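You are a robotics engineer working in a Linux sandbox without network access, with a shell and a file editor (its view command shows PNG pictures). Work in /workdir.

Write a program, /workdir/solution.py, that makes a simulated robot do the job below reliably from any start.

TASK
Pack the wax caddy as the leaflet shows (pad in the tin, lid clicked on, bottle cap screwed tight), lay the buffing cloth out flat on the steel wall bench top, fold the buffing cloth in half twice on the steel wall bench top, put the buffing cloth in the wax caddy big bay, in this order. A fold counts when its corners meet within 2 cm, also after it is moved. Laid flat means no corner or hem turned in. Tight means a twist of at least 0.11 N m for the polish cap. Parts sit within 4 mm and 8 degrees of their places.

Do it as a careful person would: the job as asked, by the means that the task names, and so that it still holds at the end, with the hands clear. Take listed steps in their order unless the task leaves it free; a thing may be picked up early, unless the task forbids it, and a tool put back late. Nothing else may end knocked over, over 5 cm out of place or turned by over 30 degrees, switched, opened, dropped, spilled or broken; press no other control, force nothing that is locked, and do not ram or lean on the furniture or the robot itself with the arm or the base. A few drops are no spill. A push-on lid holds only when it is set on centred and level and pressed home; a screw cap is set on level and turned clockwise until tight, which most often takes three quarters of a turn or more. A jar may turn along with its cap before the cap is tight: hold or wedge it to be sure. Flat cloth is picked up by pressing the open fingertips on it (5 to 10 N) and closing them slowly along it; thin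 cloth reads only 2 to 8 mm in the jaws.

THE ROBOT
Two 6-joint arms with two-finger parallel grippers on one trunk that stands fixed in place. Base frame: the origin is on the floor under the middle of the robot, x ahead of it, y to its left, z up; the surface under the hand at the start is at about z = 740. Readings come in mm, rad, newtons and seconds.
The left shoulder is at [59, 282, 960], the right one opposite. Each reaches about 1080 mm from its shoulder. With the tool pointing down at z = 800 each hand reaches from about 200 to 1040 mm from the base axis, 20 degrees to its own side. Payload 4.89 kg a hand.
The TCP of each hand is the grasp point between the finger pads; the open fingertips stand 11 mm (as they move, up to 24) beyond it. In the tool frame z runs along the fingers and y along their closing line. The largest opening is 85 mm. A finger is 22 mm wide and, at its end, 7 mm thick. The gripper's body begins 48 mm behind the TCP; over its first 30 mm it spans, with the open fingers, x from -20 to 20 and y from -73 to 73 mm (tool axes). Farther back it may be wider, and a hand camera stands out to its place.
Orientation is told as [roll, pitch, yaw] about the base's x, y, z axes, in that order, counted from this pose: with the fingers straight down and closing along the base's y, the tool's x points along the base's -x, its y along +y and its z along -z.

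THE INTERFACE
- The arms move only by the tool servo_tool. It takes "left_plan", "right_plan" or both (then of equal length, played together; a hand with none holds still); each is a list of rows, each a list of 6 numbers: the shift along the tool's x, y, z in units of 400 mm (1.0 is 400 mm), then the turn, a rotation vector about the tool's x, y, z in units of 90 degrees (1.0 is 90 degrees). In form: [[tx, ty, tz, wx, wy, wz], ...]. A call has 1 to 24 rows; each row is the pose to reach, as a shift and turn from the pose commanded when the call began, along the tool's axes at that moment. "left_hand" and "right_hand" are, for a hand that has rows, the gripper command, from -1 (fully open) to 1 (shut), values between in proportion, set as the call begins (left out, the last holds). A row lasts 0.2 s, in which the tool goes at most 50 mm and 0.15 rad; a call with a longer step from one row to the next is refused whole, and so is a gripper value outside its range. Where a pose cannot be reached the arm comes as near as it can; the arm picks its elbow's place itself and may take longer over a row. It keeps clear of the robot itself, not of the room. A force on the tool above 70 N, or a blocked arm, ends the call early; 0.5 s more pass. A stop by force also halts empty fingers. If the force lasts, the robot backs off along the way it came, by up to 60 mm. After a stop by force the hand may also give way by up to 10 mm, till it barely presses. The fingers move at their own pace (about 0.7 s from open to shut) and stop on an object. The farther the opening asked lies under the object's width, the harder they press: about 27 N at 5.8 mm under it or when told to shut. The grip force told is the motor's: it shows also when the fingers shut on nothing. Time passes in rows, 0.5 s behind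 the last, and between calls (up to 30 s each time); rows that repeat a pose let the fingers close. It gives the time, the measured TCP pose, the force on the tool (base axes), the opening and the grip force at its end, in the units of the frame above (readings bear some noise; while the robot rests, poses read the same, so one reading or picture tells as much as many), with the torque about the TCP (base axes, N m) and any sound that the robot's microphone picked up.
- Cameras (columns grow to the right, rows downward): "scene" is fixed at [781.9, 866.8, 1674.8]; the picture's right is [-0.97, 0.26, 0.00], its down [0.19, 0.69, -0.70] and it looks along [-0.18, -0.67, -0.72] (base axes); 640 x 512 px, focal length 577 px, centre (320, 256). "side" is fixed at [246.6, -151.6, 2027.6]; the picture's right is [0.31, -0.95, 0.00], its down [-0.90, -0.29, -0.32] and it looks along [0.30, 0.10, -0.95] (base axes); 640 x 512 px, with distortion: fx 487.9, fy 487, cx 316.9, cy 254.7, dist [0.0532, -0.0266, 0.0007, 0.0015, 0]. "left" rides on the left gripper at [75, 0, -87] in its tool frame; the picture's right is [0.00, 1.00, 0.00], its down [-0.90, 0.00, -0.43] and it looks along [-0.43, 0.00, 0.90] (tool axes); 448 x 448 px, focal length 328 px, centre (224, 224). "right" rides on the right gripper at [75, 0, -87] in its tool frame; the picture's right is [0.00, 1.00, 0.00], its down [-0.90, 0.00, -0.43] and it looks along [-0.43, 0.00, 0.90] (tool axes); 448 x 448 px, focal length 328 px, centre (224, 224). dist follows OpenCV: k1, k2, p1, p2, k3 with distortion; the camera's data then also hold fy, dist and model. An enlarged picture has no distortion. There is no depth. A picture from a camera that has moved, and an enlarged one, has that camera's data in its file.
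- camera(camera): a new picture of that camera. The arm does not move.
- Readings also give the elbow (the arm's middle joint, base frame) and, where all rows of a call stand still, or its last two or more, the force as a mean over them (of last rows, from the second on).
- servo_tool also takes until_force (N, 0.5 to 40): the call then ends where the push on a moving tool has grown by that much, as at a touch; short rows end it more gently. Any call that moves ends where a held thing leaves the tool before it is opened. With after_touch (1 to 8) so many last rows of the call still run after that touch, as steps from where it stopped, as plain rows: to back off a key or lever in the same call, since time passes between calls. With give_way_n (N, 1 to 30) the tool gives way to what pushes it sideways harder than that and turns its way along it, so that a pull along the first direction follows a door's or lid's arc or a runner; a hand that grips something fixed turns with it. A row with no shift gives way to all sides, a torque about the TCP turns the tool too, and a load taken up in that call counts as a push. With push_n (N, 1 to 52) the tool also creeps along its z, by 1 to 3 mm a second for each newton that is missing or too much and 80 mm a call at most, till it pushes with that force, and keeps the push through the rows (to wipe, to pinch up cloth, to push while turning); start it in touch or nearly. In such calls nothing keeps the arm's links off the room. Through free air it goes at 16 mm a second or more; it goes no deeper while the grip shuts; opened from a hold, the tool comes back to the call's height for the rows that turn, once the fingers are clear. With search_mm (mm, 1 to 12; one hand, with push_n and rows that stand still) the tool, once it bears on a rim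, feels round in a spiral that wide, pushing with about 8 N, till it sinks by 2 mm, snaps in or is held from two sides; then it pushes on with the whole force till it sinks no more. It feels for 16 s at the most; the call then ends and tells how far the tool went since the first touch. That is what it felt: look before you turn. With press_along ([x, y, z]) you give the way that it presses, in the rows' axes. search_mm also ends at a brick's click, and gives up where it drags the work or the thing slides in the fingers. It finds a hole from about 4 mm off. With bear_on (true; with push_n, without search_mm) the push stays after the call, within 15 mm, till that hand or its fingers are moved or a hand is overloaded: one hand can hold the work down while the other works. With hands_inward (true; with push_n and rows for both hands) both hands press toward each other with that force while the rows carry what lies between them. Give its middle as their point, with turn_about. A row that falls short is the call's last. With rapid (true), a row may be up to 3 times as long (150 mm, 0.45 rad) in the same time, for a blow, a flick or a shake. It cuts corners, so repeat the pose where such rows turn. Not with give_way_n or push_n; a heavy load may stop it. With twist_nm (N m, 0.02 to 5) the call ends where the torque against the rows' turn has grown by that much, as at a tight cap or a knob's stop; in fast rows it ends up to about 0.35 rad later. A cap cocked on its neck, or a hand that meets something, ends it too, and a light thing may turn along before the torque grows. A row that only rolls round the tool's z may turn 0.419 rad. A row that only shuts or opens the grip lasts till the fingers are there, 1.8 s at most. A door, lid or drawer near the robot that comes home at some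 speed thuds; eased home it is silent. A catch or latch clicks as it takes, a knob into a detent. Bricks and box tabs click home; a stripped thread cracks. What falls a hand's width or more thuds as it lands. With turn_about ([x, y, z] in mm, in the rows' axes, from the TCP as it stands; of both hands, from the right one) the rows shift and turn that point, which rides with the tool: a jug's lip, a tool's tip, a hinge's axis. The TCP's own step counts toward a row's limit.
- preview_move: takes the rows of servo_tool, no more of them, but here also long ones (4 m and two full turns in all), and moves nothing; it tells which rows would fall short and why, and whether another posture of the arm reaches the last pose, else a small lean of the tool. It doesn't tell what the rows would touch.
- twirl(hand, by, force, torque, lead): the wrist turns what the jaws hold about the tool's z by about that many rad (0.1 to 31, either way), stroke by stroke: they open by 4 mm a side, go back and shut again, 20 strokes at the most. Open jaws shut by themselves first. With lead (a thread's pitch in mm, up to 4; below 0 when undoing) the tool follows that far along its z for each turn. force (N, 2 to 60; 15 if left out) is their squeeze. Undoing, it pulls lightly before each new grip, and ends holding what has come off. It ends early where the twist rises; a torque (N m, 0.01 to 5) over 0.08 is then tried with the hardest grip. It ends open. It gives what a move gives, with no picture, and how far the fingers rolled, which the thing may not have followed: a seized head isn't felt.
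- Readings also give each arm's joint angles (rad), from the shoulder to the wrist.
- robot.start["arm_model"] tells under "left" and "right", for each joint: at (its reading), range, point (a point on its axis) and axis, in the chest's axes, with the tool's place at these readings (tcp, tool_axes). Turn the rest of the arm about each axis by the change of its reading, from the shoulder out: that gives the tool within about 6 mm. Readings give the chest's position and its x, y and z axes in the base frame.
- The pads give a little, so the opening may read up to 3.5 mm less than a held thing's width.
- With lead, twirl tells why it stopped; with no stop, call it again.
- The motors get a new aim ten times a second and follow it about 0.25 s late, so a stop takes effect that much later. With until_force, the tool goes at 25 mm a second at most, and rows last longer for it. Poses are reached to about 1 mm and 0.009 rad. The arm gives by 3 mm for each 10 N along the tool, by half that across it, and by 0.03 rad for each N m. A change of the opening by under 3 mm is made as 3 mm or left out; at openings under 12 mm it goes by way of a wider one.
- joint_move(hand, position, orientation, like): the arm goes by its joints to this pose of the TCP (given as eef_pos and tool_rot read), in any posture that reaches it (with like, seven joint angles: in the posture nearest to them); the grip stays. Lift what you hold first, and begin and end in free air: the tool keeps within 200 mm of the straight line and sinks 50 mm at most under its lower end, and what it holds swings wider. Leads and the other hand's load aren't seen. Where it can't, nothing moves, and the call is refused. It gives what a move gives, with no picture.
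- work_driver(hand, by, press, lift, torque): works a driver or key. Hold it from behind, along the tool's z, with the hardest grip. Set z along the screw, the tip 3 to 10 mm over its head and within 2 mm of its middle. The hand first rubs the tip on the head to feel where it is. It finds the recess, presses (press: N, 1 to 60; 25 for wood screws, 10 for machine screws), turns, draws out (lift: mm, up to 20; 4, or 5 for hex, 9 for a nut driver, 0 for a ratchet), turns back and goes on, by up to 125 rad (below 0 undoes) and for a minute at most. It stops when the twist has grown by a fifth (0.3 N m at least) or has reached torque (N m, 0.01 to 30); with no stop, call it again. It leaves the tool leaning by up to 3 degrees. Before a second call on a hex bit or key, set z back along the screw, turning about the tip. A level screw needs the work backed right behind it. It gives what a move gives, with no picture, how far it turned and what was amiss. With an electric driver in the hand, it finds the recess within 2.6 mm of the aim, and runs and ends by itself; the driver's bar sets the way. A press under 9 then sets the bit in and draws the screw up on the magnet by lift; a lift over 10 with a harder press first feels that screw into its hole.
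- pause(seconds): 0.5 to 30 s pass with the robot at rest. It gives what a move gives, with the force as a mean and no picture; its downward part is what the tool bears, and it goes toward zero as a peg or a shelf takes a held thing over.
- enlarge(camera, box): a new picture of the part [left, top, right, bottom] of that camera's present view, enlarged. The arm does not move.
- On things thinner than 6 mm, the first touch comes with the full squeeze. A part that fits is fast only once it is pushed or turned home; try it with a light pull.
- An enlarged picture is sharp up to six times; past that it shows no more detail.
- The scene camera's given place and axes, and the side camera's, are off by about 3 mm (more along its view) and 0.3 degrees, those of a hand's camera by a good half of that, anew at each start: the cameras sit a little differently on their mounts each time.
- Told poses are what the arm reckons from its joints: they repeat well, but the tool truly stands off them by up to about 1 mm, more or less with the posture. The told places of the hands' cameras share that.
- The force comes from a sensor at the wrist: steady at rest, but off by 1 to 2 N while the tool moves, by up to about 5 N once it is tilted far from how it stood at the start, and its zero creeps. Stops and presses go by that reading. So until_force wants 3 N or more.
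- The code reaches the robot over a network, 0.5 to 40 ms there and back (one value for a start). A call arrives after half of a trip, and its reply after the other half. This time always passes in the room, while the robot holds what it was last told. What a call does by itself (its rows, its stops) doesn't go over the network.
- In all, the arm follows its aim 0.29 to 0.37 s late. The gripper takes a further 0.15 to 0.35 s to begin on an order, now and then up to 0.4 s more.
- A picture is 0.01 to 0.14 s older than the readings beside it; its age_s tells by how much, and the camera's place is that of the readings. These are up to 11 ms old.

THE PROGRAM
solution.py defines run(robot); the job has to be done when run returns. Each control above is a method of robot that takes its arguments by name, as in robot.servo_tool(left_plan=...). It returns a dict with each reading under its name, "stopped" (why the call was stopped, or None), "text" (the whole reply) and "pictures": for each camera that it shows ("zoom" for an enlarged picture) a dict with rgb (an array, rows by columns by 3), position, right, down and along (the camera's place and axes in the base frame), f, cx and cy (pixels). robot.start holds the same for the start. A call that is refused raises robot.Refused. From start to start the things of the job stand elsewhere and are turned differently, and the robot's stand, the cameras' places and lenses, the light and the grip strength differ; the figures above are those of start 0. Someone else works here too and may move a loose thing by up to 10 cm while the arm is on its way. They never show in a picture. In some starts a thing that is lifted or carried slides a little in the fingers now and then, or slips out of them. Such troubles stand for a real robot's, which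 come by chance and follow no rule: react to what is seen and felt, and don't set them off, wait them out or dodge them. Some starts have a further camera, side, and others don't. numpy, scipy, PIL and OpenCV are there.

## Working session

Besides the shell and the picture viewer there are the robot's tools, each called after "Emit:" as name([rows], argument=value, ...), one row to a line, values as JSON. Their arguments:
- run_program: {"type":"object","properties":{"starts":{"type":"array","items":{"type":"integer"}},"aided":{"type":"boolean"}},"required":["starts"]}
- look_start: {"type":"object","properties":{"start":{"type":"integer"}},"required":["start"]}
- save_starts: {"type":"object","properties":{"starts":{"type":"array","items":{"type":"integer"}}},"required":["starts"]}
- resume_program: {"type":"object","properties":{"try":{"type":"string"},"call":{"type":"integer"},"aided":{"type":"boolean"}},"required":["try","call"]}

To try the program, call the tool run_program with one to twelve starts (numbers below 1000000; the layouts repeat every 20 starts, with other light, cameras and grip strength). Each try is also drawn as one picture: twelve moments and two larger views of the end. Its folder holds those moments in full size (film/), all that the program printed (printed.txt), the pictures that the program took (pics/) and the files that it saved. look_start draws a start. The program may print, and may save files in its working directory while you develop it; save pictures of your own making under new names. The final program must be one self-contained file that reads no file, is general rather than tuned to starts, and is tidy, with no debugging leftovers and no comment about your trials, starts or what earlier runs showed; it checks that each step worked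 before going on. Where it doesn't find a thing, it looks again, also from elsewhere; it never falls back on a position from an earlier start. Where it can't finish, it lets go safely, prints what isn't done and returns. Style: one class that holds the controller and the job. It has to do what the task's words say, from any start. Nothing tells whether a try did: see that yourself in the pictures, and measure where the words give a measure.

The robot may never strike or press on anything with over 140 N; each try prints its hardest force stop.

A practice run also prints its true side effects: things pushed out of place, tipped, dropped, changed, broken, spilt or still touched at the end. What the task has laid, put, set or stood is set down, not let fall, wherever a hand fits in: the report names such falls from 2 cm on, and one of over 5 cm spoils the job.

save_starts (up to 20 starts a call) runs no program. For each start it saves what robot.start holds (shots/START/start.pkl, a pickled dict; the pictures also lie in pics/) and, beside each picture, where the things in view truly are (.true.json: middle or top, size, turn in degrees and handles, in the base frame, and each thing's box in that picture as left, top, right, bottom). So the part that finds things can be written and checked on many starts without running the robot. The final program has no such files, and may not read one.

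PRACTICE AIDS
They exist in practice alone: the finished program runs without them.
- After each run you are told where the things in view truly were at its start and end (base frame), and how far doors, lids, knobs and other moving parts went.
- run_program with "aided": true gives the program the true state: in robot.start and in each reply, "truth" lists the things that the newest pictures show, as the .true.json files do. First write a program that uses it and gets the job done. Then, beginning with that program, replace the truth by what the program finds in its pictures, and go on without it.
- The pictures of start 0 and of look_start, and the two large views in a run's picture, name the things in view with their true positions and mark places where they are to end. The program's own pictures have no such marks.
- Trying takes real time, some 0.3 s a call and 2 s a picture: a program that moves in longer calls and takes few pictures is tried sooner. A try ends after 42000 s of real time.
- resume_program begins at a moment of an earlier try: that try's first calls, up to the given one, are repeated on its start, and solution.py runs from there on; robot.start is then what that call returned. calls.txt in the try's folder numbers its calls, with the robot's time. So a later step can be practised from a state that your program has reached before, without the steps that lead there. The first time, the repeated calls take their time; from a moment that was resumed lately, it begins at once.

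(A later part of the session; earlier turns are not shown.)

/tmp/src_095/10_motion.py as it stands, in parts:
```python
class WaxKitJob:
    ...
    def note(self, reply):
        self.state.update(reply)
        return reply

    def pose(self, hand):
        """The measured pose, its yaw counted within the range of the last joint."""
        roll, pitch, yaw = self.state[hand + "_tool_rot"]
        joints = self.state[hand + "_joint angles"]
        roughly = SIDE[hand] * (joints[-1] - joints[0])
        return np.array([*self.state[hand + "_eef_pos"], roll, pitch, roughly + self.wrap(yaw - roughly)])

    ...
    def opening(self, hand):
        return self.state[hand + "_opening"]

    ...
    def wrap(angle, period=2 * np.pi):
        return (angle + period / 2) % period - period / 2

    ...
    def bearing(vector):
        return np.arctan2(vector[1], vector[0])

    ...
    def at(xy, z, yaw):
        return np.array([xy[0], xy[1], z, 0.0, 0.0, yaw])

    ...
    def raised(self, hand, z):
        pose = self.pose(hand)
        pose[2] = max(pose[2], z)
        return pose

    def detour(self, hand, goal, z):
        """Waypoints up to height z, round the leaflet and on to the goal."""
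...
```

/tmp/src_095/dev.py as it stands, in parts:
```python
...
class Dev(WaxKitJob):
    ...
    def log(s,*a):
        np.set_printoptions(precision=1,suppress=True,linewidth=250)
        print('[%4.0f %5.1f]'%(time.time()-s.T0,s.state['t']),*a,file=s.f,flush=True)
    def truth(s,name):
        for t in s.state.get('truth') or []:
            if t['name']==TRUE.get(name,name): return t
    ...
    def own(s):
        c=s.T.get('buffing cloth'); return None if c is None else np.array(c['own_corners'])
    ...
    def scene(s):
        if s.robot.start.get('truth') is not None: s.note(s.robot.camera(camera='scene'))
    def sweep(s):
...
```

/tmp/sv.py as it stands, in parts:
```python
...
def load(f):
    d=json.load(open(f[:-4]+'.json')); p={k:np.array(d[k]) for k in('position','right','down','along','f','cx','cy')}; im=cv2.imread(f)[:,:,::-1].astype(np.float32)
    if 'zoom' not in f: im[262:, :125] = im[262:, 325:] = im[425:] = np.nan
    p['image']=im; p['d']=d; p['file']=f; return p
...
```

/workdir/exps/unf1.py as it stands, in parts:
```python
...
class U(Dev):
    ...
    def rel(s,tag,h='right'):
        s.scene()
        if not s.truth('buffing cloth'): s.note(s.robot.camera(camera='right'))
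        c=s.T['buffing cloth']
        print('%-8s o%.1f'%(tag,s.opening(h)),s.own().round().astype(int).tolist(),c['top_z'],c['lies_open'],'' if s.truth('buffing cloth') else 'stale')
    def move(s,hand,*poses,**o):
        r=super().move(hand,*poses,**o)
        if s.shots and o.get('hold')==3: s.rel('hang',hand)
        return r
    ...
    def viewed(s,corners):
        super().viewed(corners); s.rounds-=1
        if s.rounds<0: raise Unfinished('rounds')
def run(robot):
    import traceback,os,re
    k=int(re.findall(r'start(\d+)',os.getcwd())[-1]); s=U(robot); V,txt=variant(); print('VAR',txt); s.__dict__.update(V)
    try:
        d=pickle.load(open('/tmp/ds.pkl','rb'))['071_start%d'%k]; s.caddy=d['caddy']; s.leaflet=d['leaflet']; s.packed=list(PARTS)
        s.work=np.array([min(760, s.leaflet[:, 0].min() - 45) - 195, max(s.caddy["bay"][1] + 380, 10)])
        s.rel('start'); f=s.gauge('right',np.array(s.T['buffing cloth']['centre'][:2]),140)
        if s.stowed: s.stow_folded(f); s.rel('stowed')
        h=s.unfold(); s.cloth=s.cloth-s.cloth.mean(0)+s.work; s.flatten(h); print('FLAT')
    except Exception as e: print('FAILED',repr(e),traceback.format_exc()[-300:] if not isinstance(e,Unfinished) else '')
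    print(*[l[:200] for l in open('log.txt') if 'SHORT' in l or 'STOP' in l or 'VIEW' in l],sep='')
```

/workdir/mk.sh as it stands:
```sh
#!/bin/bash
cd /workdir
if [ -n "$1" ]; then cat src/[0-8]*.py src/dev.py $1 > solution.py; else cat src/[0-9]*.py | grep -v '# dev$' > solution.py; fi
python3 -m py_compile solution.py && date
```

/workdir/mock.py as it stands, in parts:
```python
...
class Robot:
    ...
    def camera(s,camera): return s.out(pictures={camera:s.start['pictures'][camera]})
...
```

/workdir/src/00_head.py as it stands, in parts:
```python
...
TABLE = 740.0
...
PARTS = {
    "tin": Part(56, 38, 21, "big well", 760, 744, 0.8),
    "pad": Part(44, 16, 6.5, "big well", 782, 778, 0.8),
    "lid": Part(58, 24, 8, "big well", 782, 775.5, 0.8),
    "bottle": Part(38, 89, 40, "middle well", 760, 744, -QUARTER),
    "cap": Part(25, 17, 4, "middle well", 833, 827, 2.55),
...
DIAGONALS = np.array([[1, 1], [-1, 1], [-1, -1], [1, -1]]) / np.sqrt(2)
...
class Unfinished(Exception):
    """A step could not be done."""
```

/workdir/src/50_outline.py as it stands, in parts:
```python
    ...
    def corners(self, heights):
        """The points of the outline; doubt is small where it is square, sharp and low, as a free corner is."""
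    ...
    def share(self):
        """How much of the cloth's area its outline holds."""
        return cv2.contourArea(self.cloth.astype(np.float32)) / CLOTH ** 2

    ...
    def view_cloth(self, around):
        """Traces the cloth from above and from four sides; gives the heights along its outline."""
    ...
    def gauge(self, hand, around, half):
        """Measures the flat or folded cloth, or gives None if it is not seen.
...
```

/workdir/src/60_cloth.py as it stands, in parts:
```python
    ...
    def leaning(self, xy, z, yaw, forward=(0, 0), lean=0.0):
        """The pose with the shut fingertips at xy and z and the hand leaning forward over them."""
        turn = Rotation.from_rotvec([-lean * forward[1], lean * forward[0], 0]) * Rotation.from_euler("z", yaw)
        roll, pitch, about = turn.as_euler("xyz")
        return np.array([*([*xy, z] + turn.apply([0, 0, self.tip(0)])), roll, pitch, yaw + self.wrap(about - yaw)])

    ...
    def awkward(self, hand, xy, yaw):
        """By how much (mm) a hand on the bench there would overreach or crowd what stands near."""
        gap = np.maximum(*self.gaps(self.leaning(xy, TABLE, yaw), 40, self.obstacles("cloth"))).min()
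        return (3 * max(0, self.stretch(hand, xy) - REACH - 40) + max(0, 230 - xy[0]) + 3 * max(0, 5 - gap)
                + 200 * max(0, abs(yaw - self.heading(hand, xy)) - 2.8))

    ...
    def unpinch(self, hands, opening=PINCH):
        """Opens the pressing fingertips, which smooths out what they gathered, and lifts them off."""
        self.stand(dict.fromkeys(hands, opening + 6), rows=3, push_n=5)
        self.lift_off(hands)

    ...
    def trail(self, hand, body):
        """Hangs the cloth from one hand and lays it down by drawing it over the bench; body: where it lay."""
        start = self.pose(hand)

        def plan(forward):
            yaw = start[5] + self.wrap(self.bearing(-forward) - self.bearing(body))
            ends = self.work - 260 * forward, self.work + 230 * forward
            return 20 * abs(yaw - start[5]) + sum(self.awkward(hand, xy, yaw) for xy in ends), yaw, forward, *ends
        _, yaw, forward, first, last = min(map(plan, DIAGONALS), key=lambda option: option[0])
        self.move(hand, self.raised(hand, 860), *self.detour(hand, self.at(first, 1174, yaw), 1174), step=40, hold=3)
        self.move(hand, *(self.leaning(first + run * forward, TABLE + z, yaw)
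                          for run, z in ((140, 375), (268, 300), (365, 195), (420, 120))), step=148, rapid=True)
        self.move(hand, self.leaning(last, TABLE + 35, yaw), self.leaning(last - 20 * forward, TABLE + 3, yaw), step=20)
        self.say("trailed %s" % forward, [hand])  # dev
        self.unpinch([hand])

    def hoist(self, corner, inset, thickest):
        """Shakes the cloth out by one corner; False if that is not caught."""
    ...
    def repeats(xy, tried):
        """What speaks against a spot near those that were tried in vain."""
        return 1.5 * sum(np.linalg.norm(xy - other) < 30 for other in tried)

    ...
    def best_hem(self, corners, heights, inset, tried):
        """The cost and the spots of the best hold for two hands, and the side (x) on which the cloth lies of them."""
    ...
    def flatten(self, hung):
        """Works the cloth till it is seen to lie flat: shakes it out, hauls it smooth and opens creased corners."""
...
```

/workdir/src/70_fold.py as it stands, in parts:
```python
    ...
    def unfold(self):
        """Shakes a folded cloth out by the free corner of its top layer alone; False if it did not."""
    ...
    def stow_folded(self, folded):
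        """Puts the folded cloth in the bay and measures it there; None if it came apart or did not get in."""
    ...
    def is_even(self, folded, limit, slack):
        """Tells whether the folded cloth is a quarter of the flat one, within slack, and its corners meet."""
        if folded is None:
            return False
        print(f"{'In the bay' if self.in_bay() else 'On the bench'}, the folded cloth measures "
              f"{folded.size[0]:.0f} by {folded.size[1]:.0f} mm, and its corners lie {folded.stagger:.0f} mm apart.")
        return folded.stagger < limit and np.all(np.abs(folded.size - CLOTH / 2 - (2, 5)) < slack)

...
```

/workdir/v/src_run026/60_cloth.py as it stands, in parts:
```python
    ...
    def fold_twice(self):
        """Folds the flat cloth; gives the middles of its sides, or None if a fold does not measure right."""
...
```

```bash
cd /workdir && cat > exps/trl.py <<'E'
PROF={0:(((140,375),(268,300),(365,195),(420,120)),1),
      1:(((100,305),(225,230),(345,145),(420,90)),1),
      2:(((60,330),(160,235),(300,140),(420,70)),0),
      3:(((50,275),(170,190),(305,125),(420,75)),1)}
class U(Dev):
    prof=0
    def trail(s,hand,body):
        start=s.pose(hand)
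        def plan(forward):
            yaw = start[5] + s.wrap(s.bearing(-forward) - s.bearing(body))
            ends = s.work - 260 * forward, s.work + 230 * forward
            return 20 * abs(yaw - start[5]) + sum(s.awkward(hand, xy, yaw) for xy in ends), yaw, forward, *ends
        _, yaw, forward, first, last = min(map(plan, DIAGONALS), key=lambda option: option[0])
        s.move(hand, s.raised(hand, 860), *s.detour(hand, s.at(first, 1174, yaw), 1174), step=40, hold=3)
        s.note(s.robot.camera(camera=hand))
        if not s.truth('buffing cloth'): s.scene()
        s.log('HANG prof',s.prof,'o',s.opening(hand),'L',round(1150-s.own()[:,2].min()) if s.truth('buffing cloth') else None,s.own().astype(int).tolist(),forward.round(1))
        way,rapid=PROF[s.prof]
        s.move(hand, *(s.leaning(first + run * forward, TABLE + z, yaw) for run, z in way), step=148 if rapid else 42, **({'rapid':True} if rapid else {}))
        s.move(hand, s.leaning(last, TABLE + 35, yaw), s.leaning(last - 20 * forward, TABLE + 3, yaw), step=20)
        s.unpinch([hand])
def run(robot):
    import traceback,os,re
    k=int((re.findall(r'start(\d+)',os.getcwd()) or [0])[-1]); s=U(robot); s.LIMIT=2100
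    try:
        s.sweep(); s.work=np.array([min(760, s.leaflet[:, 0].min() - 45) - 195, max(s.caddy["bay"][1] + 380, 10)])
        around=s.cloth.mean(0); tried=[]; n=0
        for i in range(9):
            h=s.view_cloth(around); around=s.cloth.mean(0); C=s.corners(h)
            hull=s.cloth[::3]; cost=s.best_hem(C,h,30,[])[0]
            s.log('RES feret %.0f share %.2f cost %.1f'%(np.linalg.norm(hull-hull[:,None],axis=2).max(),s.share(),cost)); s.viewed(C)
            if n==6: break
            c=min(C,key=lambda c:c.doubt+s.repeats(c.xy,tried)+9*(c.doubt<2.5)); s.prof=(k+n)%4; s.log('HOIST doubt %.1f'%c.doubt)
            if s.hoist(c,30,20): n+=1; around=s.work; tried=[]
            else: tried+=[c.xy]*2
        s.log('DONE')
    except Exception as e: s.log('FAILED',repr(e),traceback.format_exc()[-600:])
E
./mk.sh exps/trl.py; cat mock3.py | head -40
```

```text
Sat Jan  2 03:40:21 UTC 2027
"""smoke test of a resume experiment: python3 mock3.py start"""
import sys,shutil
src=open('/workdir/mock.py').read().split("os.makedirs")[0]; exec(src)
k=int(sys.argv[1]); d='/tmp/mock_start%d'%k; os.makedirs(d,exist_ok=True); os.chdir(d); os.system('rm -f *')
keep=open('/workdir/variants.txt').read()
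r=Robot(k%20)
for h,p in (('left',[620,-24,764]),('right',[345,-24,764])):
    r.st[h+'_eef_pos']=p; r.st[h+'_tool_rot']=[0,0,0]; r.start[h+'_eef_pos']=p
try: runpy.run_path('/workdir/solution.py')['run'](r); print('mock ok',r.n,'calls',round(r.st['t']),'s')
finally: open('/workdir/variants.txt','w').write(keep)
```

Emit:
run_program(starts=[100,101,102,103,104,105,106,107,108,109,110,111], aided=true)

```text
start 100: the program ran to its end; ended at 308 s after 226 calls; force stops 0; side effects: none; picture: runs/103_start100/film.png
truly, at the start (base frame, mm): paste wax tin middle [597.0, 390.0, 759.0], turned 129.0 degrees; polish bottle middle [530.0, 265.0, 784.0], turned 117.0 degrees; detail brush middle [672.0, 163.0, 778.0], turned -102.0 degrees; applicator pad middle [622.0, -25.0, 748.0], turned 128.0 degrees; wax tin lid middle [555.0, 167.0, 752.0], turned 110.0 degrees; polish cap middle [729.0, 4.0, 748.0], turned -41.0 degrees; buffing cloth middle [817.0, 313.0, 755.0], its own corners [[843.0, 354.0, 741.0], [905.0, 299.0, 758.0], [734.0, 218.0, 742.0], [780.0, 389.0, 741.0]], 30% lying open; steel wall bench top top [680.0, -45.0, 740.0], turned -90.0 degrees; wax caddy big bay top [691.0, -380.0, 744.0], turned -90.0 degrees; wax caddy middle [730.0, -380.0, 755.0], turned -90.0 degrees; leaflet middle [936.0, -19.0, 873.0], turned -93.0 degrees
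truly, at the end (base frame, mm): paste wax tin middle [390.0, 433.0, 759.0], turned 135.0 degrees; polish bottle middle [450.0, 513.0, 784.0], turned 122.0 degrees; detail brush middle [522.0, 507.0, 778.0], turned -97.0 degrees; applicator pad middle [370.0, -569.0, 748.0], turned 126.0 degrees; wax tin lid middle [450.0, 435.0, 752.0], turned 109.0 degrees; polish cap middle [435.0, -566.0, 748.0], turned -38.0 degrees; buffing cloth middle [539.0, -26.0, 744.0], its own corners [[745.0, 34.0, 752.0], [533.0, 19.0, 741.0], [405.0, -139.0, 750.0], [501.0, 37.0, 741.0]], 49% lying open; steel wall bench top top [680.0, -45.0, 740.0], turned -90.0 degrees; wax caddy big bay top [691.0, -380.0, 744.0], turned -90.0 degrees; leaflet middle [936.0, -19.0, 873.0], turned -93.0 degrees

start 101: the program ran to its end; ended at 317 s after 244 calls; force stops 0; side effects: none; picture: runs/103_start101/film.png
truly, at the start (base frame, mm): paste wax tin middle [470.0, 152.0, 759.0], turned 173.0 degrees; polish bottle middle [583.0, 319.0, 784.0], turned 53.0 degrees; detail brush middle [505.0, 300.0, 778.0], turned 169.0 degrees; applicator pad middle [590.0, 191.0, 748.0], turned -29.0 degrees; wax tin lid middle [423.0, 361.0, 752.0], turned -121.0 degrees; polish cap middle [430.0, 280.0, 748.0], turned -138.0 degrees; buffing cloth middle [786.0, 321.0, 756.0], its own corners [[857.0, 378.0, 741.0], [867.0, 270.0, 757.0], [672.0, 303.0, 741.0], [789.0, 418.0, 741.0]], 31% lying open; steel wall bench top top [630.0, -45.0, 740.0], turned -90.0 degrees; wax caddy big bay top [641.0, -380.0, 744.0], turned -90.0 degrees; leaflet middle [900.0, -16.0, 873.0], turned -89.0 degrees; wax caddy middle [680.0, -380.0, 755.0], turned -90.0 degrees
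truly, at the end (base frame, mm): paste wax tin middle [469.0, 509.0, 759.0], turned 168.0 degrees; polish bottle middle [332.0, 516.0, 784.0], turned 52.0 degrees; detail brush middle [401.0, 504.0, 778.0], turned 168.0 degrees; applicator pad middle [468.0, 436.0, 748.0], turned -35.0 degrees; wax tin lid middle [346.0, 442.0, 752.0], turned -121.0 degrees; polish cap middle [331.0, 294.0, 748.0], turned -128.0 degrees; buffing cloth middle [626.0, 47.0, 751.0], its own corners [[550.0, -57.0, 741.0], [531.0, 8.0, 761.0], [670.0, 192.0, 741.0], [618.0, 62.0, 741.0]], 37% lying open; steel wall bench top top [630.0, -45.0, 740.0], turned -90.0 degrees; wax caddy big bay top [641.0, -380.0, 744.0], turned -90.0 degrees; leaflet middle [900.0, -16.0, 873.0], turned -89.0 degrees; wax caddy middle [680.0, -380.0, 755.0], turned -90.0 degrees

start 102: the program ran to its end; ended at 314 s after 223 calls; force stops 0; side effects: none; picture: runs/103_start102/film.png
truly, at the start (base frame, mm): paste wax tin middle [665.0, 128.0, 759.0], turned -11.0 degrees; polish bottle middle [497.0, 400.0, 784.0], turned 56.0 degrees; detail brush middle [474.0, 272.0, 778.0], turned 120.0 degrees; applicator pad middle [567.0, -28.0, 748.0], turned 129.0 degrees; wax tin lid middle [533.0, 161.0, 752.0], turned -38.0 degrees; polish cap middle [607.0, 279.0, 748.0], turned -63.0 degrees; buffing cloth middle [801.0, 382.0, 755.0], its own corners [[849.0, 439.0, 741.0], [905.0, 378.0, 760.0], [717.0, 321.0, 742.0], [752.0, 449.0, 741.0]], 30% lying open; steel wall bench top top [680.0, 5.0, 740.0], turned -90.0 degrees; wax caddy big bay top [691.0, -330.0, 744.0], turned -90.0 degrees; wax caddy middle [730.0, -330.0, 755.0], turned -90.0 degrees
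truly, at the end (base frame, mm): paste wax tin middle [375.0, 490.0, 759.0], turned -9.0 degrees; polish bottle middle [376.0, 566.0, 784.0], turned 55.0 degrees; detail brush middle [445.0, 560.0, 778.0], turned 124.0 degrees; applicator pad middle [368.0, -513.0, 748.0], turned 134.0 degrees; wax tin lid middle [445.0, 490.0, 752.0], turned -36.0 degrees; polish cap middle [520.0, 494.0, 748.0], turned -63.0 degrees; buffing cloth middle [618.0, 84.0, 749.0], its own corners [[551.0, 94.0, 741.0], [735.0, 215.0, 741.0], [531.0, 99.0, 744.0], [561.0, -12.0, 741.0]], 48% lying open; steel wall bench top top [680.0, 5.0, 740.0], turned -90.0 degrees; wax caddy big bay top [691.0, -330.0, 744.0], turned -90.0 degrees; leaflet middle [969.0, 79.0, 873.0], turned -87.0 degrees

start 103: the program ran to its end; ended at 333 s after 239 calls; force stops 0; side effects: none; picture: runs/103_start103/film.png
truly, at the start (base frame, mm): paste wax tin middle [344.0, -13.0, 759.0], turned -151.0 degrees; polish bottle middle [374.0, 242.0, 784.0], turned -1.0 degrees; detail brush middle [645.0, 124.0, 778.0], turned -98.0 degrees; applicator pad middle [719.0, 142.0, 748.0], turned -101.0 degrees; wax tin lid middle [513.0, -6.0, 752.0], turned -98.0 degrees; polish cap middle [614.0, 341.0, 748.0], turned 8.0 degrees; buffing cloth middle [750.0, 306.0, 755.0], its own corners [[789.0, 347.0, 741.0], [849.0, 297.0, 753.0], [647.0, 235.0, 741.0], [713.0, 392.0, 741.0]], 32% lying open; steel wall bench top top [630.0, -45.0, 740.0], turned -90.0 degrees; wax caddy big bay top [641.0, -380.0, 744.0], turned -90.0 degrees; wax caddy middle [680.0, -380.0, 755.0], turned -90.0 degrees
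truly, at the end (base frame, mm): paste wax tin middle [319.0, -571.0, 759.0], turned -148.0 degrees; polish bottle middle [327.0, 508.0, 784.0], turned -3.0 degrees; detail brush middle [398.0, 505.0, 778.0], turned -102.0 degrees; applicator pad middle [469.0, 505.0, 748.0], turned -101.0 degrees; wax tin lid middle [385.0, -572.0, 752.0], turned -99.0 degrees; polish cap middle [339.0, 439.0, 748.0], turned 3.0 degrees; buffing cloth middle [456.0, 66.0, 750.0], its own corners [[389.0, 174.0, 743.0], [384.0, 41.0, 762.0], [589.0, -66.0, 749.0], [517.0, 139.0, 743.0]], 36% lying open; steel wall bench top top [630.0, -45.0, 740.0], turned -90.0 degrees; wax caddy big bay top [641.0, -380.0, 744.0], turned -90.0 degrees; wax caddy middle [680.0, -380.0, 755.0], turned -90.0 degrees

start 104: the program ran to its end; ended at 338 s after 248 calls; force stops 0; side effects: none; picture: runs/103_start104/film.png
truly, at the start (base frame, mm): paste wax tin middle [478.0, 35.0, 759.0], turned 59.0 degrees; polish bottle middle [514.0, 334.0, 784.0], turned -104.0 degrees; detail brush middle [409.0, 270.0, 778.0], turned 115.0 degrees; applicator pad middle [410.0, 118.0, 748.0], turned 113.0 degrees; wax tin lid middle [658.0, 84.0, 752.0], turned -117.0 degrees; polish cap middle [560.0, 126.0, 748.0], turned -124.0 degrees; buffing cloth middle [687.0, 382.0, 754.0], its own corners [[722.0, 429.0, 741.0], [790.0, 377.0, 753.0], [604.0, 307.0, 741.0], [634.0, 451.0, 741.0]], 33% lying open; steel wall bench top top [580.0, 5.0, 740.0], turned -90.0 degrees; wax caddy big bay top [591.0, -330.0, 744.0], turned -90.0 degrees; wax caddy middle [630.0, -330.0, 755.0], turned -90.0 degrees; leaflet middle [857.0, 51.0, 873.0], turned -92.0 degrees
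truly, at the end (base frame, mm): paste wax tin middle [328.0, 486.0, 759.0], turned 55.0 degrees; polish bottle middle [353.0, 568.0, 784.0], turned -124.0 degrees; detail brush middle [421.0, 555.0, 778.0], turned 118.0 degrees; applicator pad middle [430.0, 505.0, 751.0], turned 161.0 degrees; wax tin lid middle [426.0, 503.0, 752.0], turned -35.0 degrees; polish cap middle [329.0, 345.0, 748.0], turned -123.0 degrees; buffing cloth middle [505.0, 90.0, 747.0], its own corners [[661.0, -14.0, 741.0], [417.0, 43.0, 741.0], [362.0, 201.0, 752.0], [522.0, 77.0, 741.0]], 43% lying open; steel wall bench top top [580.0, 5.0, 740.0], turned -90.0 degrees; wax caddy big bay top [591.0, -330.0, 744.0], turned -90.0 degrees; wax caddy middle [630.0, -330.0, 755.0], turned -90.0 degrees; leaflet middle [857.0, 51.0, 873.0], turned -92.0 degrees

start 105: the program ran to its end; ended at 311 s after 220 calls; force stops 0; side effects: none; picture: runs/103_start105/film.png
truly, at the start (base frame, mm): paste wax tin middle [663.0, 386.0, 759.0], turned -168.0 degrees; polish bottle middle [537.0, 373.0, 784.0], turned -19.0 degrees; detail brush middle [593.0, 313.0, 778.0], turned -116.0 degrees; applicator pad middle [796.0, -22.0, 748.0], turned -65.0 degrees; wax tin lid middle [595.0, 28.0, 752.0], turned -163.0 degrees; polish cap middle [459.0, 127.0, 748.0], turned 60.0 degrees; buffing cloth middle [824.0, 311.0, 757.0], its own corners [[868.0, 378.0, 741.0], [912.0, 296.0, 753.0], [723.0, 238.0, 742.0], [807.0, 396.0, 741.0]], 31% lying open; steel wall bench top top [680.0, -45.0, 740.0], turned -90.0 degrees; wax caddy big bay top [691.0, -380.0, 744.0], turned -90.0 degrees
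truly, at the end (base frame, mm): paste wax tin middle [520.0, 507.0, 759.0], turned -169.0 degrees; polish bottle middle [380.0, 514.0, 784.0], turned -17.0 degrees; detail brush middle [451.0, 508.0, 778.0], turned -119.0 degrees; applicator pad middle [369.0, -569.0, 748.0], turned -64.0 degrees; wax tin lid middle [378.0, 436.0, 752.0], turned -164.0 degrees; polish cap middle [449.0, 438.0, 748.0], turned 61.0 degrees; buffing cloth middle [636.0, -53.0, 751.0], its own corners [[737.0, -103.0, 751.0], [538.0, -23.0, 741.0], [471.0, 24.0, 751.0], [651.0, -68.0, 742.0]], 33% lying open; steel wall bench top top [680.0, -45.0, 740.0], turned -90.0 degrees; wax caddy big bay top [691.0, -380.0, 744.0], turned -90.0 degrees; leaflet middle [953.0, 13.0, 873.0], turned -92.0 degrees

start 106: the program ran to its end; ended at 337 s after 235 calls; force stops 0; side effects: none; picture: runs/103_start106/film.png
truly, at the start (base frame, mm): paste wax tin middle [650.0, -6.0, 759.0], turned -145.0 degrees; polish bottle middle [304.0, 206.0, 784.0], turned -78.0 degrees; detail brush middle [589.0, 395.0, 778.0], turned 1.0 degrees; applicator pad middle [488.0, 105.0, 748.0], turned -40.0 degrees; wax tin lid middle [442.0, 279.0, 752.0], turned -15.0 degrees; polish cap middle [374.0, 361.0, 748.0], turned -137.0 degrees; buffing cloth middle [724.0, 301.0, 754.0], its own corners [[763.0, 344.0, 741.0], [825.0, 285.0, 763.0], [630.0, 220.0, 742.0], [684.0, 373.0, 741.0]], 31% lying open; steel wall bench top top [580.0, -45.0, 740.0], turned -90.0 degrees; wax caddy big bay top [591.0, -380.0, 744.0], turned -90.0 degrees; wax caddy middle [630.0, -380.0, 755.0], turned -90.0 degrees; leaflet middle [871.0, -34.0, 873.0], turned -91.0 degrees
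truly, at the end (base frame, mm): paste wax tin middle [293.0, -570.0, 759.0], turned -147.0 degrees; polish bottle middle [289.0, 504.0, 784.0], turned -78.0 degrees; detail brush middle [354.0, 506.0, 778.0], turned 5.0 degrees; applicator pad middle [340.0, 434.0, 748.0], turned -37.0 degrees; wax tin lid middle [427.0, 509.0, 752.0], turned -13.0 degrees; polish cap middle [354.0, 434.0, 764.0], turned -136.0 degrees; buffing cloth middle [620.0, 71.0, 751.0], its own corners [[625.0, 109.0, 741.0], [692.0, 113.0, 741.0], [502.0, -15.0, 741.0], [542.0, -38.0, 744.0]], 36% lying open; steel wall bench top top [580.0, -45.0, 740.0], turned -90.0 degrees; wax caddy big bay top [591.0, -380.0, 744.0], turned -90.0 degrees; wax caddy middle [630.0, -380.0, 755.0], turned -90.0 degrees; leaflet middle [871.0, -34.0, 873.0], turned -91.0 degrees

start 107: the program ran to its end; ended at 421 s after 299 calls; force stops 0; side effects: none; picture: runs/103_start107/film.png
truly, at the start (base frame, mm): paste wax tin middle [640.0, -124.0, 759.0], turned -176.0 degrees; polish bottle middle [434.0, 161.0, 784.0], turned 38.0 degrees; detail brush middle [603.0, 236.0, 778.0], turned -127.0 degrees; applicator pad middle [781.0, 42.0, 748.0], turned -166.0 degrees; wax tin lid middle [576.0, 116.0, 752.0], turned 156.0 degrees; polish cap middle [687.0, 273.0, 748.0], turned 59.0 degrees; buffing cloth middle [803.0, 330.0, 756.0], its own corners [[896.0, 383.0, 741.0], [886.0, 275.0, 755.0], [696.0, 309.0, 742.0], [802.0, 412.0, 741.0]], 31% lying open; steel wall bench top top [730.0, -95.0, 740.0], turned -90.0 degrees; wax caddy big bay top [741.0, -430.0, 744.0], turned -90.0 degrees; wax caddy middle [780.0, -430.0, 755.0], turned -90.0 degrees
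truly, at the end (base frame, mm): paste wax tin middle [419.0, -618.0, 759.0], turned -174.0 degrees; polish bottle middle [498.0, 470.0, 784.0], turned 34.0 degrees; detail brush middle [570.0, 458.0, 778.0], turned -123.0 degrees; applicator pad middle [501.0, 394.0, 748.0], turned -169.0 degrees; wax tin lid middle [422.0, 395.0, 752.0], turned 155.0 degrees; polish cap middle [601.0, -21.0, 751.0], turned -130.0 degrees; buffing cloth middle [671.0, -68.0, 756.0], its own corners [[760.0, -145.0, 748.0], [669.0, -57.0, 763.0], [601.0, -50.0, 741.0], [663.0, -13.0, 741.0]], 32% lying open; steel wall bench top top [730.0, -95.0, 740.0], turned -90.0 degrees; wax caddy big bay top [741.0, -430.0, 744.0], turned -90.0 degrees; leaflet middle [1025.0, -66.0, 873.0], turned -88.0 degrees; wax caddy middle [780.0, -430.0, 755.0], turned -90.0 degrees

start 108: the program ran to its end; ended at 300 s after 218 calls; force stops 0; side effects: none; picture: runs/103_start108/film.png
truly, at the start (base frame, mm): paste wax tin middle [434.0, 392.0, 759.0], turned -81.0 degrees; polish bottle middle [491.0, 96.0, 784.0], turned 167.0 degrees; detail brush middle [313.0, 238.0, 778.0], turned 140.0 degrees; applicator pad middle [411.0, 183.0, 748.0], turned 99.0 degrees; wax tin lid middle [619.0, 190.0, 752.0], turned -25.0 degrees; polish cap middle [449.0, 531.0, 748.0], turned 170.0 degrees; buffing cloth middle [703.0, 472.0, 756.0], its own corners [[739.0, 510.0, 741.0], [790.0, 442.0, 757.0], [601.0, 416.0, 741.0], [704.0, 565.0, 741.0]], 31% lying open; steel wall bench top top [580.0, 55.0, 740.0], turned -90.0 degrees; wax caddy big bay top [591.0, -280.0, 744.0], turned -90.0 degrees; wax caddy middle [630.0, -280.0, 755.0], turned -90.0 degrees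; leaflet middle [828.0, 82.0, 873.0], turned -85.0 degrees
truly, at the end (base frame, mm): paste wax tin middle [417.0, 608.0, 759.0], turned -78.0 degrees; polish bottle middle [277.0, 604.0, 784.0], turned 167.0 degrees; detail brush middle [347.0, 604.0, 778.0], turned 144.0 degrees; applicator pad middle [420.0, 535.0, 748.0], turned 100.0 degrees; wax tin lid middle [346.0, 534.0, 752.0], turned 6.0 degrees; polish cap middle [455.0, 531.0, 748.0], turned 170.0 degrees; buffing cloth middle [429.0, 182.0, 751.0], its own corners [[330.0, 206.0, 741.0], [409.0, 246.0, 742.0], [607.0, 97.0, 741.0], [388.0, 160.0, 741.0]], 32% lying open; steel wall bench top top [580.0, 55.0, 740.0], turned -90.0 degrees; wax caddy big bay top [591.0, -280.0, 744.0], turned -90.0 degrees; wax caddy middle [630.0, -280.0, 755.0], turned -90.0 degrees

start 109: the program ran to its end; ended at 307 s after 209 calls; force stops 0; side effects: none; picture: runs/103_start109/film.png
truly, at the start (base frame, mm): paste wax tin middle [349.0, 9.0, 759.0], turned -133.0 degrees; polish bottle middle [599.0, 415.0, 784.0], turned -73.0 degrees; detail brush middle [533.0, 104.0, 778.0], turned 96.0 degrees; applicator pad middle [615.0, 2.0, 748.0], turned 41.0 degrees; wax tin lid middle [465.0, -93.0, 752.0], turned 160.0 degrees; polish cap middle [410.0, 306.0, 748.0], turned 168.0 degrees; buffing cloth middle [750.0, 256.0, 756.0], its own corners [[792.0, 294.0, 741.0], [835.0, 230.0, 764.0], [659.0, 217.0, 742.0], [714.0, 344.0, 741.0]], 30% lying open; steel wall bench top top [630.0, -95.0, 740.0], turned -90.0 degrees; wax caddy big bay top [641.0, -430.0, 744.0], turned -90.0 degrees; leaflet middle [883.0, -51.0, 873.0], turned -100.0 degrees; wax caddy middle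 [680.0, -430.0, 755.0], turned -90.0 degrees
truly, at the end (base frame, mm): paste wax tin middle [317.0, -618.0, 759.0], turned -132.0 degrees; polish bottle middle [599.0, 415.0, 784.0], turned -73.0 degrees; detail brush middle [326.0, 456.0, 778.0], turned 102.0 degrees; applicator pad middle [457.0, -618.0, 748.0], turned 40.0 degrees; wax tin lid middle [396.0, -618.0, 752.0], turned 161.0 degrees; polish cap middle [393.0, 458.0, 748.0], turned 164.0 degrees; buffing cloth middle [574.0, -24.0, 748.0], its own corners [[491.0, 69.0, 742.0], [438.0, -52.0, 755.0], [681.0, -192.0, 741.0], [503.0, -47.0, 752.0]], 53% lying open; steel wall bench top top [630.0, -95.0, 740.0], turned -90.0 degrees; wax caddy big bay top [641.0, -430.0, 744.0], turned -90.0 degrees; leaflet middle [883.0, -51.0, 873.0], turned -100.0 degrees; wax caddy middle [680.0, -430.0, 755.0], turned -90.0 degrees

start 110: the program ran to its end; ended at 311 s after 212 calls; force stops 0; side effects: none; picture: runs/103_start110/film.png
truly, at the start (base frame, mm): paste wax tin middle [609.0, -40.0, 759.0], turned -131.0 degrees; polish bottle middle [535.0, 363.0, 784.0], turned 156.0 degrees; detail brush middle [593.0, 415.0, 778.0], turned -92.0 degrees; applicator pad middle [482.0, 114.0, 748.0], turned 45.0 degrees; wax tin lid middle [302.0, 46.0, 752.0], turned 41.0 degrees; polish cap middle [406.0, 316.0, 748.0], turned -37.0 degrees; buffing cloth middle [716.0, 343.0, 755.0], its own corners [[739.0, 416.0, 741.0], [818.0, 358.0, 762.0], [643.0, 236.0, 741.0], [666.0, 417.0, 741.0]], 31% lying open; steel wall bench top top [580.0, -45.0, 740.0], turned -90.0 degrees; wax caddy big bay top [591.0, -380.0, 744.0], turned -90.0 degrees; wax caddy middle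 [630.0, -380.0, 755.0], turned -90.0 degrees
truly, at the end (base frame, mm): paste wax tin middle [294.0, -568.0, 759.0], turned -130.0 degrees; polish bottle middle [288.0, 506.0, 784.0], turned 155.0 degrees; detail brush middle [593.0, 415.0, 778.0], turned -92.0 degrees; applicator pad middle [421.0, 508.0, 748.0], turned 45.0 degrees; wax tin lid middle [364.0, 504.0, 752.0], turned 40.0 degrees; polish cap middle [336.0, 438.0, 748.0], turned -39.0 degrees; buffing cloth middle [587.0, -90.0, 752.0], its own corners [[624.0, -67.0, 741.0], [610.0, -118.0, 741.0], [516.0, -10.0, 741.0], [454.0, -21.0, 744.0]], 32% lying open; steel wall bench top top [580.0, -45.0, 740.0], turned -90.0 degrees; wax caddy big bay top [591.0, -380.0, 744.0], turned -90.0 degrees; leaflet middle [863.0, 0.0, 873.0], turned -84.0 degrees; wax caddy middle [630.0, -380.0, 755.0], turned -90.0 degrees

start 111: the program ran to its end; ended at 328 s after 237 calls; force stops 0; side effects: none; picture: runs/103_start111/film.png
truly, at the start (base frame, mm): paste wax tin middle [334.0, -31.0, 759.0], turned 72.0 degrees; polish bottle middle [607.0, 299.0, 784.0], turned 144.0 degrees; detail brush middle [581.0, 75.0, 778.0], turned -4.0 degrees; applicator pad middle [545.0, 184.0, 748.0], turned -79.0 degrees; wax tin lid middle [553.0, -80.0, 752.0], turned -115.0 degrees; polish cap middle [669.0, -173.0, 748.0], turned 77.0 degrees; buffing cloth middle [779.0, 193.0, 754.0], its own corners [[812.0, 232.0, 741.0], [882.0, 193.0, 748.0], [680.0, 126.0, 741.0], [755.0, 281.0, 741.0]], 30% lying open; steel wall bench top top [630.0, -145.0, 740.0], turned -90.0 degrees; wax caddy big bay top [641.0, -480.0, 744.0], turned -90.0 degrees; wax caddy middle [680.0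, -480.0, 755.0], turned -90.0 degrees; leaflet middle [897.0, -100.0, 873.0], turned -98.0 degrees
truly, at the end (base frame, mm): paste wax tin middle [317.0, -671.0, 759.0], turned 73.0 degrees; polish bottle middle [327.0, 404.0, 784.0], turned 145.0 degrees; detail brush middle [397.0, 405.0, 778.0], turned -7.0 degrees; applicator pad middle [467.0, 403.0, 748.0], turned -79.0 degrees; wax tin lid middle [392.0, -676.0, 752.0], turned -116.0 degrees; polish cap middle [459.0, -672.0, 748.0], turned 80.0 degrees; buffing cloth middle [456.0, -74.0, 753.0], its own corners [[510.0, -108.0, 741.0], [463.0, -122.0, 753.0], [378.0, -85.0, 741.0], [485.0, -49.0, 741.0]], 27% lying open; steel wall bench top top [630.0, -145.0, 740.0], turned -90.0 degrees; wax caddy big bay top [641.0, -480.0, 744.0], turned -90.0 degrees; wax caddy middle [680.0, -480.0, 755.0], turned -90.0 degrees
```

```bash
cd /workdir && ./mk.sh && cat > /tmp/trl.py <<'E'
import glob,re,numpy as np
R=[]
for f in sorted(glob.glob('/workdir/runs/103_start*/log.txt')):
    L=open(f).read().split('\n'); n=0
    for i,l in enumerate(L):
        m=re.search(r'HANG prof (\d) o ([\d.]+) L (\S+)',l)
        if m:
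            r=[x for x in L[i:] if 'RES' in x]; v=[x for x in L[i:] if 'VIEW' in x]
            if not r: continue
            a=re.search(r'feret (\d+) share ([\d.]+) cost ([\d.]+)',r[0]); d=re.findall(r' (\d+\.\d)(T\d)?(?= )',v[0].split('[[')[0].split(' ',7)[-1] if 0 else ' '+' '.join(v[0].split('[[')[0].split('VIEW')[1].split()[4:])+' ')
            R.append((int(m[1]),float(m[2]),m[3],int(a[1]),float(a[2]),float(a[3]),min(float(x[0]) for x in d),sum(1 for x in d if x[1] and float(x[0])<3),f[-11:-8],n)); n+=1
        if 'FAILED' in l or 'STOP' in l: print(f[-11:-8],l[:200])
for p in range(4):
    r=sorted([x for x in R if x[0]==p],key=lambda x:int(x[2]) if x[2]!='None' else 0); print('prof',p,len(r),np.mean([x[3:8] for x in r],0).round(2),'cost<10.5:',sum(x[5]<10.5 for x in r),'doubt<1.5',sum(x[6]<1.5 for x in r))
    print('   ',' '.join('%s:%d/%.0f/%.0f/%.1f'%(x[2],x[3],100*x[4],x[5],x[6]) for x in r))
E
python3 /tmp/trl.py
```

```text
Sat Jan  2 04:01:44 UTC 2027
prof 0 17 [261.53   0.28  11.44   1.57   0.88] cost<10.5: 6 doubt<1.5 9
    266:246/24/15/1.0 273:267/33/10/1.8 276:271/32/11/0.3 289:254/29/11/1.3 289:243/27/15/4.2 292:225/30/20/0.5 294:223/22/14/2.4 313:247/25/12/2.0 314:220/30/15/0.6 329:271/26/8/1.1 333:271/25/12/3.5 339:241/21/15/1.6 347:262/31/6/1.3 352:261/24/7/1.6 363:306/29/9/1.9 366:324/34/11/0.5 376:314/35/5/1.1
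prof 1 18 [333.22   0.39   7.41   0.97   1.56] cost<10.5: 17 doubt<1.5 14
    254:314/47/9/1.1 258:280/41/8/0.7 260:294/27/9/2.2 260:267/36/10/1.8 268:293/29/15/1.9 274:285/36/3/0.5 300:293/43/2/0.6 304:341/30/9/1.4 309:332/37/6/0.7 318:361/40/8/0.8 322:344/37/8/0.6 327:354/39/6/0.3 327:357/44/6/0.3 334:358/42/7/0.8 345:359/45/8/0.7 353:398/50/4/0.3 363:373/41/8/2.0 380:395/47/7/0.7
prof 2 18 [332.33   0.4    7.67   1.32   1.28] cost<10.5: 16 doubt<1.5 11
    281:313/41/7/0.7 283:292/33/9/0.7 289:327/32/12/2.5 290:323/38/8/1.1 292:322/34/6/1.0 294:282/39/10/0.7 303:333/37/4/0.3 305:292/39/9/2.6 308:354/45/2/0.2 308:347/34/8/1.1 318:325/30/10/1.7 319:351/39/6/0.3 325:331/49/9/2.5 329:338/46/6/0.3 332:337/36/11/4.1 349:344/51/6/1.8 360:401/52/9/1.9 364:370/49/7/0.3
prof 3 18 [319.83   0.4    7.76   1.38   1.33] cost<10.5: 13 doubt<1.5 12
    229:293/43/10/1.2 235:270/32/13/1.1 271:273/32/11/1.1 272:326/33/4/0.5 288:285/36/11/1.9 288:323/39/8/0.5 291:296/39/10/2.4 296:330/49/6/0.7 299:337/43/5/0.6 308:321/41/2/0.2 310:330/42/3/0.4 315:339/38/8/2.8 327:352/55/8/0.9 334:342/42/6/1.6 345:361/35/8/2.6 358:312/34/6/1.0 360:339/47/11/4.1 361:328/35/9/1.2
```

```bash
cd /workdir && python3 - <<'E'
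def sub(f,a,b):
    t=open(f).read(); assert t.count(a)==1,(f,a,t.count(a)); open(f,'w').write(t.replace(a,b))
sub('src/60_cloth.py','((140, 375), (268, 300), (365, 195), (420, 120))','((100, 305), (225, 230), (345, 145), (420, 90))')
E
cat > exps/unf2.py <<'E'
import pickle
def variant():
    L=open('/workdir/variants.txt').read().strip().split('\n'); open('/workdir/variants.txt','w').write('\n'.join(L[1:])+'\n'); return eval('dict(%s)'%L[0]),L[0]
class U(Dev):
    stowed=0; rounds=0; refold=0
    def rel(s,tag,h='right'):
        s.scene()
        if not s.truth('buffing cloth'): s.note(s.robot.camera(camera='right'))
        c=s.T['buffing cloth']; O=s.own()
        print('%-8s o%.1f'%(tag,s.opening(h)),O.round().astype(int).tolist(),c['top_z'],c['lies_open'],'spread %.1f'%np.linalg.norm(O-O[:,None],axis=2).max(),'' if s.truth('buffing cloth') else 'stale')
    def viewed(s,corners):
        super().viewed(corners); s.rounds-=1
        if s.rounds<0: raise Unfinished('rounds')
def run(robot):
    import traceback,os,re
    k=int(re.findall(r'start(\d+)',os.getcwd())[-1]); s=U(robot); V,txt=variant(); print('VAR',txt); s.__dict__.update(V)
    try:
        d=pickle.load(open('/tmp/ds.pkl','rb'))['071_start%d'%k]; s.caddy=d['caddy']; s.leaflet=d['leaflet']; s.packed=list(PARTS)
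        s.work=np.array([min(760, s.leaflet[:, 0].min() - 45) - 195, max(s.caddy["bay"][1] + 380, 10)])
        s.rel('start'); f=s.gauge('right',np.array(s.T['buffing cloth']['centre'][:2]),140); print(f.top,f.stagger)
        if s.stowed: s.is_even(s.stow_folded(f),18,20); s.rel('stowed')
        s.flatten(s.unfold()); print('FLAT')
        if s.refold:
            f=s.fold_twice(); s.is_even(f,18,10); s.rel('folded'); s.is_even(s.stow_folded(f),18,20); s.rel('stowed')
    except Exception as e: print('FAILED',repr(e),traceback.format_exc()[-300:] if not isinstance(e,Unfinished) else '')
    print(*[l[:200] for l in open('log.txt') if 'SHORT' in l or 'STOP' in l or 'VIEW' in l or 'trial' in l],sep='')
E
printf 'stowed=0,rounds=1\nstowed=1,rounds=7\n' > variants.txt; ./mk.sh exps/unf2.py
```

```text
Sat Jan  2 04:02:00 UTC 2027
```

Emit:
resume_program(try="071_start197", call=462, aided=true)

```text
start 197: the program ran to its end; ended at 804 s after 67 calls; force stops 0; side effects: none; picture: runs/104_start197/film.png
truly, at the start (base frame, mm): paste wax tin middle [315.0, 226.0, 759.0], turned -13.0 degrees; polish bottle middle [381.0, 89.0, 784.0], turned -30.0 degrees; detail brush middle [553.0, -55.0, 778.0], turned 151.0 degrees; applicator pad middle [484.0, 33.0, 748.0], turned 39.0 degrees; wax tin lid middle [482.0, 159.0, 752.0], turned 117.0 degrees; polish cap middle [477.0, 271.0, 748.0], turned -117.0 degrees; buffing cloth middle [750.0, 304.0, 754.0], its own corners [[784.0, 355.0, 741.0], [851.0, 304.0, 755.0], [657.0, 223.0, 741.0], [699.0, 378.0, 741.0]], 31% lying open; steel wall bench top top [580.0, -45.0, 740.0], turned -90.0 degrees; wax caddy big bay top [591.0, -380.0, 744.0], turned -90.0 degrees; wax caddy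 middle [630.0, -380.0, 755.0], turned -90.0 degrees; leaflet middle [859.0, 15.0, 873.0], turned -95.0 degrees
truly, at the end (base frame, mm): paste wax tin middle [741.0, -314.0, 763.0], turned 140.0 degrees; polish bottle middle [743.0, -390.0, 788.0], turned -52.0 degrees; detail brush middle [742.0, -457.0, 782.0], turned 149.0 degrees; wax tin lid middle [741.0, -314.0, 786.0], turned -107.0 degrees; polish cap middle [743.0, -390.0, 831.0], turned -84.0 degrees; buffing cloth middle [650.0, -22.0, 747.0], its own corners [[510.0, 71.0, 741.0], [715.0, 151.0, 743.0], [734.0, -67.0, 745.0], [634.0, -190.0, 747.0]], 59% lying open; steel wall bench top top [580.0, -45.0, 740.0], turned -90.0 degrees; wax caddy big bay top [593.0, -380.0, 744.0], turned -90.0 degrees; leaflet middle [859.0, 15.0, 873.0], turned -95.0 degrees; wax caddy middle [632.0, -380.0, 755.0], turned -90.0 degrees
VAR stowed=0,rounds=1
start    o85.2 [[604, 121, 741], [595, 123, 750], [604, 120, 751], [596, 122, 742]] 760.0 0.26 spread 12.9 
[596.7 125. ] 13.041176486122819
The cloth lies 62% open.
The cloth was laid down from two holds 224 mm apart.
FAILED Unfinished('rounds') 
[  34 740.7] trial | l [571.1, 97.6, 790.9] F[-0.4, 0.0, -0.4] o2.4 g34.2  
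[  38 742.1] trial | l [571.1, 97.2, 828.6] F[-0.1, 0.1, -0.2] o2.4 g34.5  
[  74 761.0] VIEW p6 0.623 0.62 774.0 0.7T1 2.9T3 4.1 4.5 5.7 [[519, 26, 741], [688, 184, 743], [627, 13, 741], [406, -68, 746]]
[ 116 774.4] trial | l [666.2, 139.6, 787.5] F[-0.4, -0.2, -0.3] o2.4 g41.4 | r [607.4, -29.4, 788.4] F[0.8, 0.5, 0.1] o2.4 g41.6  
[ 122 776.0] trial | l [667.1, 140.1, 835.7] F[-0.4, -0.3, -0.5] o2.4 g42.3 | r [608.0, -27.7, 836.3] F[0.4, 0.2, -0.3] o2.4 g41.5  
[ 179 804.2] VIEW p11 0.592 0.59 776.0 0.7T1 1.3T0 3.4T3 9.0T2 9.0 [[510, 71, 741], [715, 151, 743], [734, -67, 745], [634, -190, 747]]
```

Emit:
resume_program(try="071_start197", call=462, aided=true)

```text
start 197: the program ran to its end; ended at 854 s after 104 calls; force stops 0; side effects: none; picture: runs/105_start197/film.png
truly, at the start (base frame, mm): paste wax tin middle [315.0, 226.0, 759.0], turned -13.0 degrees; polish bottle middle [381.0, 89.0, 784.0], turned -30.0 degrees; detail brush middle [553.0, -55.0, 778.0], turned 151.0 degrees; applicator pad middle [484.0, 33.0, 748.0], turned 39.0 degrees; wax tin lid middle [482.0, 159.0, 752.0], turned 117.0 degrees; polish cap middle [477.0, 271.0, 748.0], turned -117.0 degrees; buffing cloth middle [750.0, 304.0, 754.0], its own corners [[784.0, 355.0, 741.0], [851.0, 304.0, 755.0], [657.0, 223.0, 741.0], [699.0, 378.0, 741.0]], 31% lying open; steel wall bench top top [580.0, -45.0, 740.0], turned -90.0 degrees; wax caddy big bay top [591.0, -380.0, 744.0], turned -90.0 degrees; wax caddy middle [630.0, -380.0, 755.0], turned -90.0 degrees; leaflet middle [859.0, 15.0, 873.0], turned -95.0 degrees
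truly, at the end (base frame, mm): paste wax tin middle [741.0, -314.0, 763.0], turned 140.0 degrees; polish bottle middle [743.0, -390.0, 788.0], turned -52.0 degrees; wax tin lid middle [741.0, -314.0, 786.0], turned -107.0 degrees; polish cap middle [743.0, -390.0, 831.0], turned -84.0 degrees; buffing cloth middle [488.0, 4.0, 742.0], its own corners [[345.0, -145.0, 741.0], [337.0, 138.0, 747.0], [624.0, 155.0, 741.0], [636.0, -134.0, 751.0]], 98% lying open; steel wall bench top top [580.0, -45.0, 740.0], turned -90.0 degrees; wax caddy big bay top [593.0, -380.0, 744.0], turned -90.0 degrees; wax caddy middle [632.0, -380.0, 755.0], turned -90.0 degrees; leaflet middle [859.0, 15.0, 873.0], turned -95.0 degrees
VAR stowed=1,rounds=7
start    o85.2 [[604, 121, 741], [595, 123, 750], [604, 120, 751], [596, 122, 742]] 760.0 0.26 spread 12.9 
[596.9 125. ] 12.734899308437557
In the bay, the folded cloth measures 153 by 157 mm, and its corners lie 17 mm apart.
stowed   o84.8 [[525, -301, 745], [524, -319, 753], [528, -304, 758], [525, -306, 750]] 780.0 0.24 spread 19.7 
The cloth lies 76% open.
The cloth was laid down from two holds 193 mm apart.
The cloth lies 83% open.
The cloth lies 99% open.
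FLAT
[  36 732.6] trial | r [478.3, -15.1, 778.0] F[0.5, 1.0, -0.6] o4.3 g6.7  
[ 147 774.9] trial | r [548.9, -344.3, 794.2] F[0.9, 0.2, -0.1] o2.4 g10.2  
[ 152 776.3] trial | r [550.0, -344.1, 833.0] F[0.2, 0.8, -0.8] o2.4 g10.0  
[ 191 798.7] VIEW p9 0.761 0.75 766.0 1.0T1 1.4T0 3.9T3 4.6 5.2 [[335, -78, 741], [329, 204, 744], [508, 17, 741], [621, -48, 753]]
[ 211 808.0] trial | l [338.2, 156.7, 788.5] F[-0.8, -0.2, -0.1] o1.9 g42.2 | r [341.8, -29.9, 788.3] F[0.8, 0.4, 0.0] o2.4 g41.6  
[ 216 809.6] trial | l [338.9, 156.4, 835.9] F[-0.2, -0.1, -0.2] o1.9 g41.4 | r [342.6, -30.2, 835.4] F[0.5, 0.6, -0.3] o2.4 g41.6  
[ 278 835.8] VIEW p14 0.831 0.82 774.0 1.2T1 1.6T0 1.7T2 3.5T3 5.7 [[297, -136, 741], [296, 148, 743], [540, 152, 741], [556, -128, 750]]
[ 299 853.6] VIEW p19 0.986 0.98 751.0 1.2T2 1.6T0 2.0T1 3.9T3 [[345, -145, 741], [337, 138, 747], [624, 155, 741], [636, -134, 751]]
```

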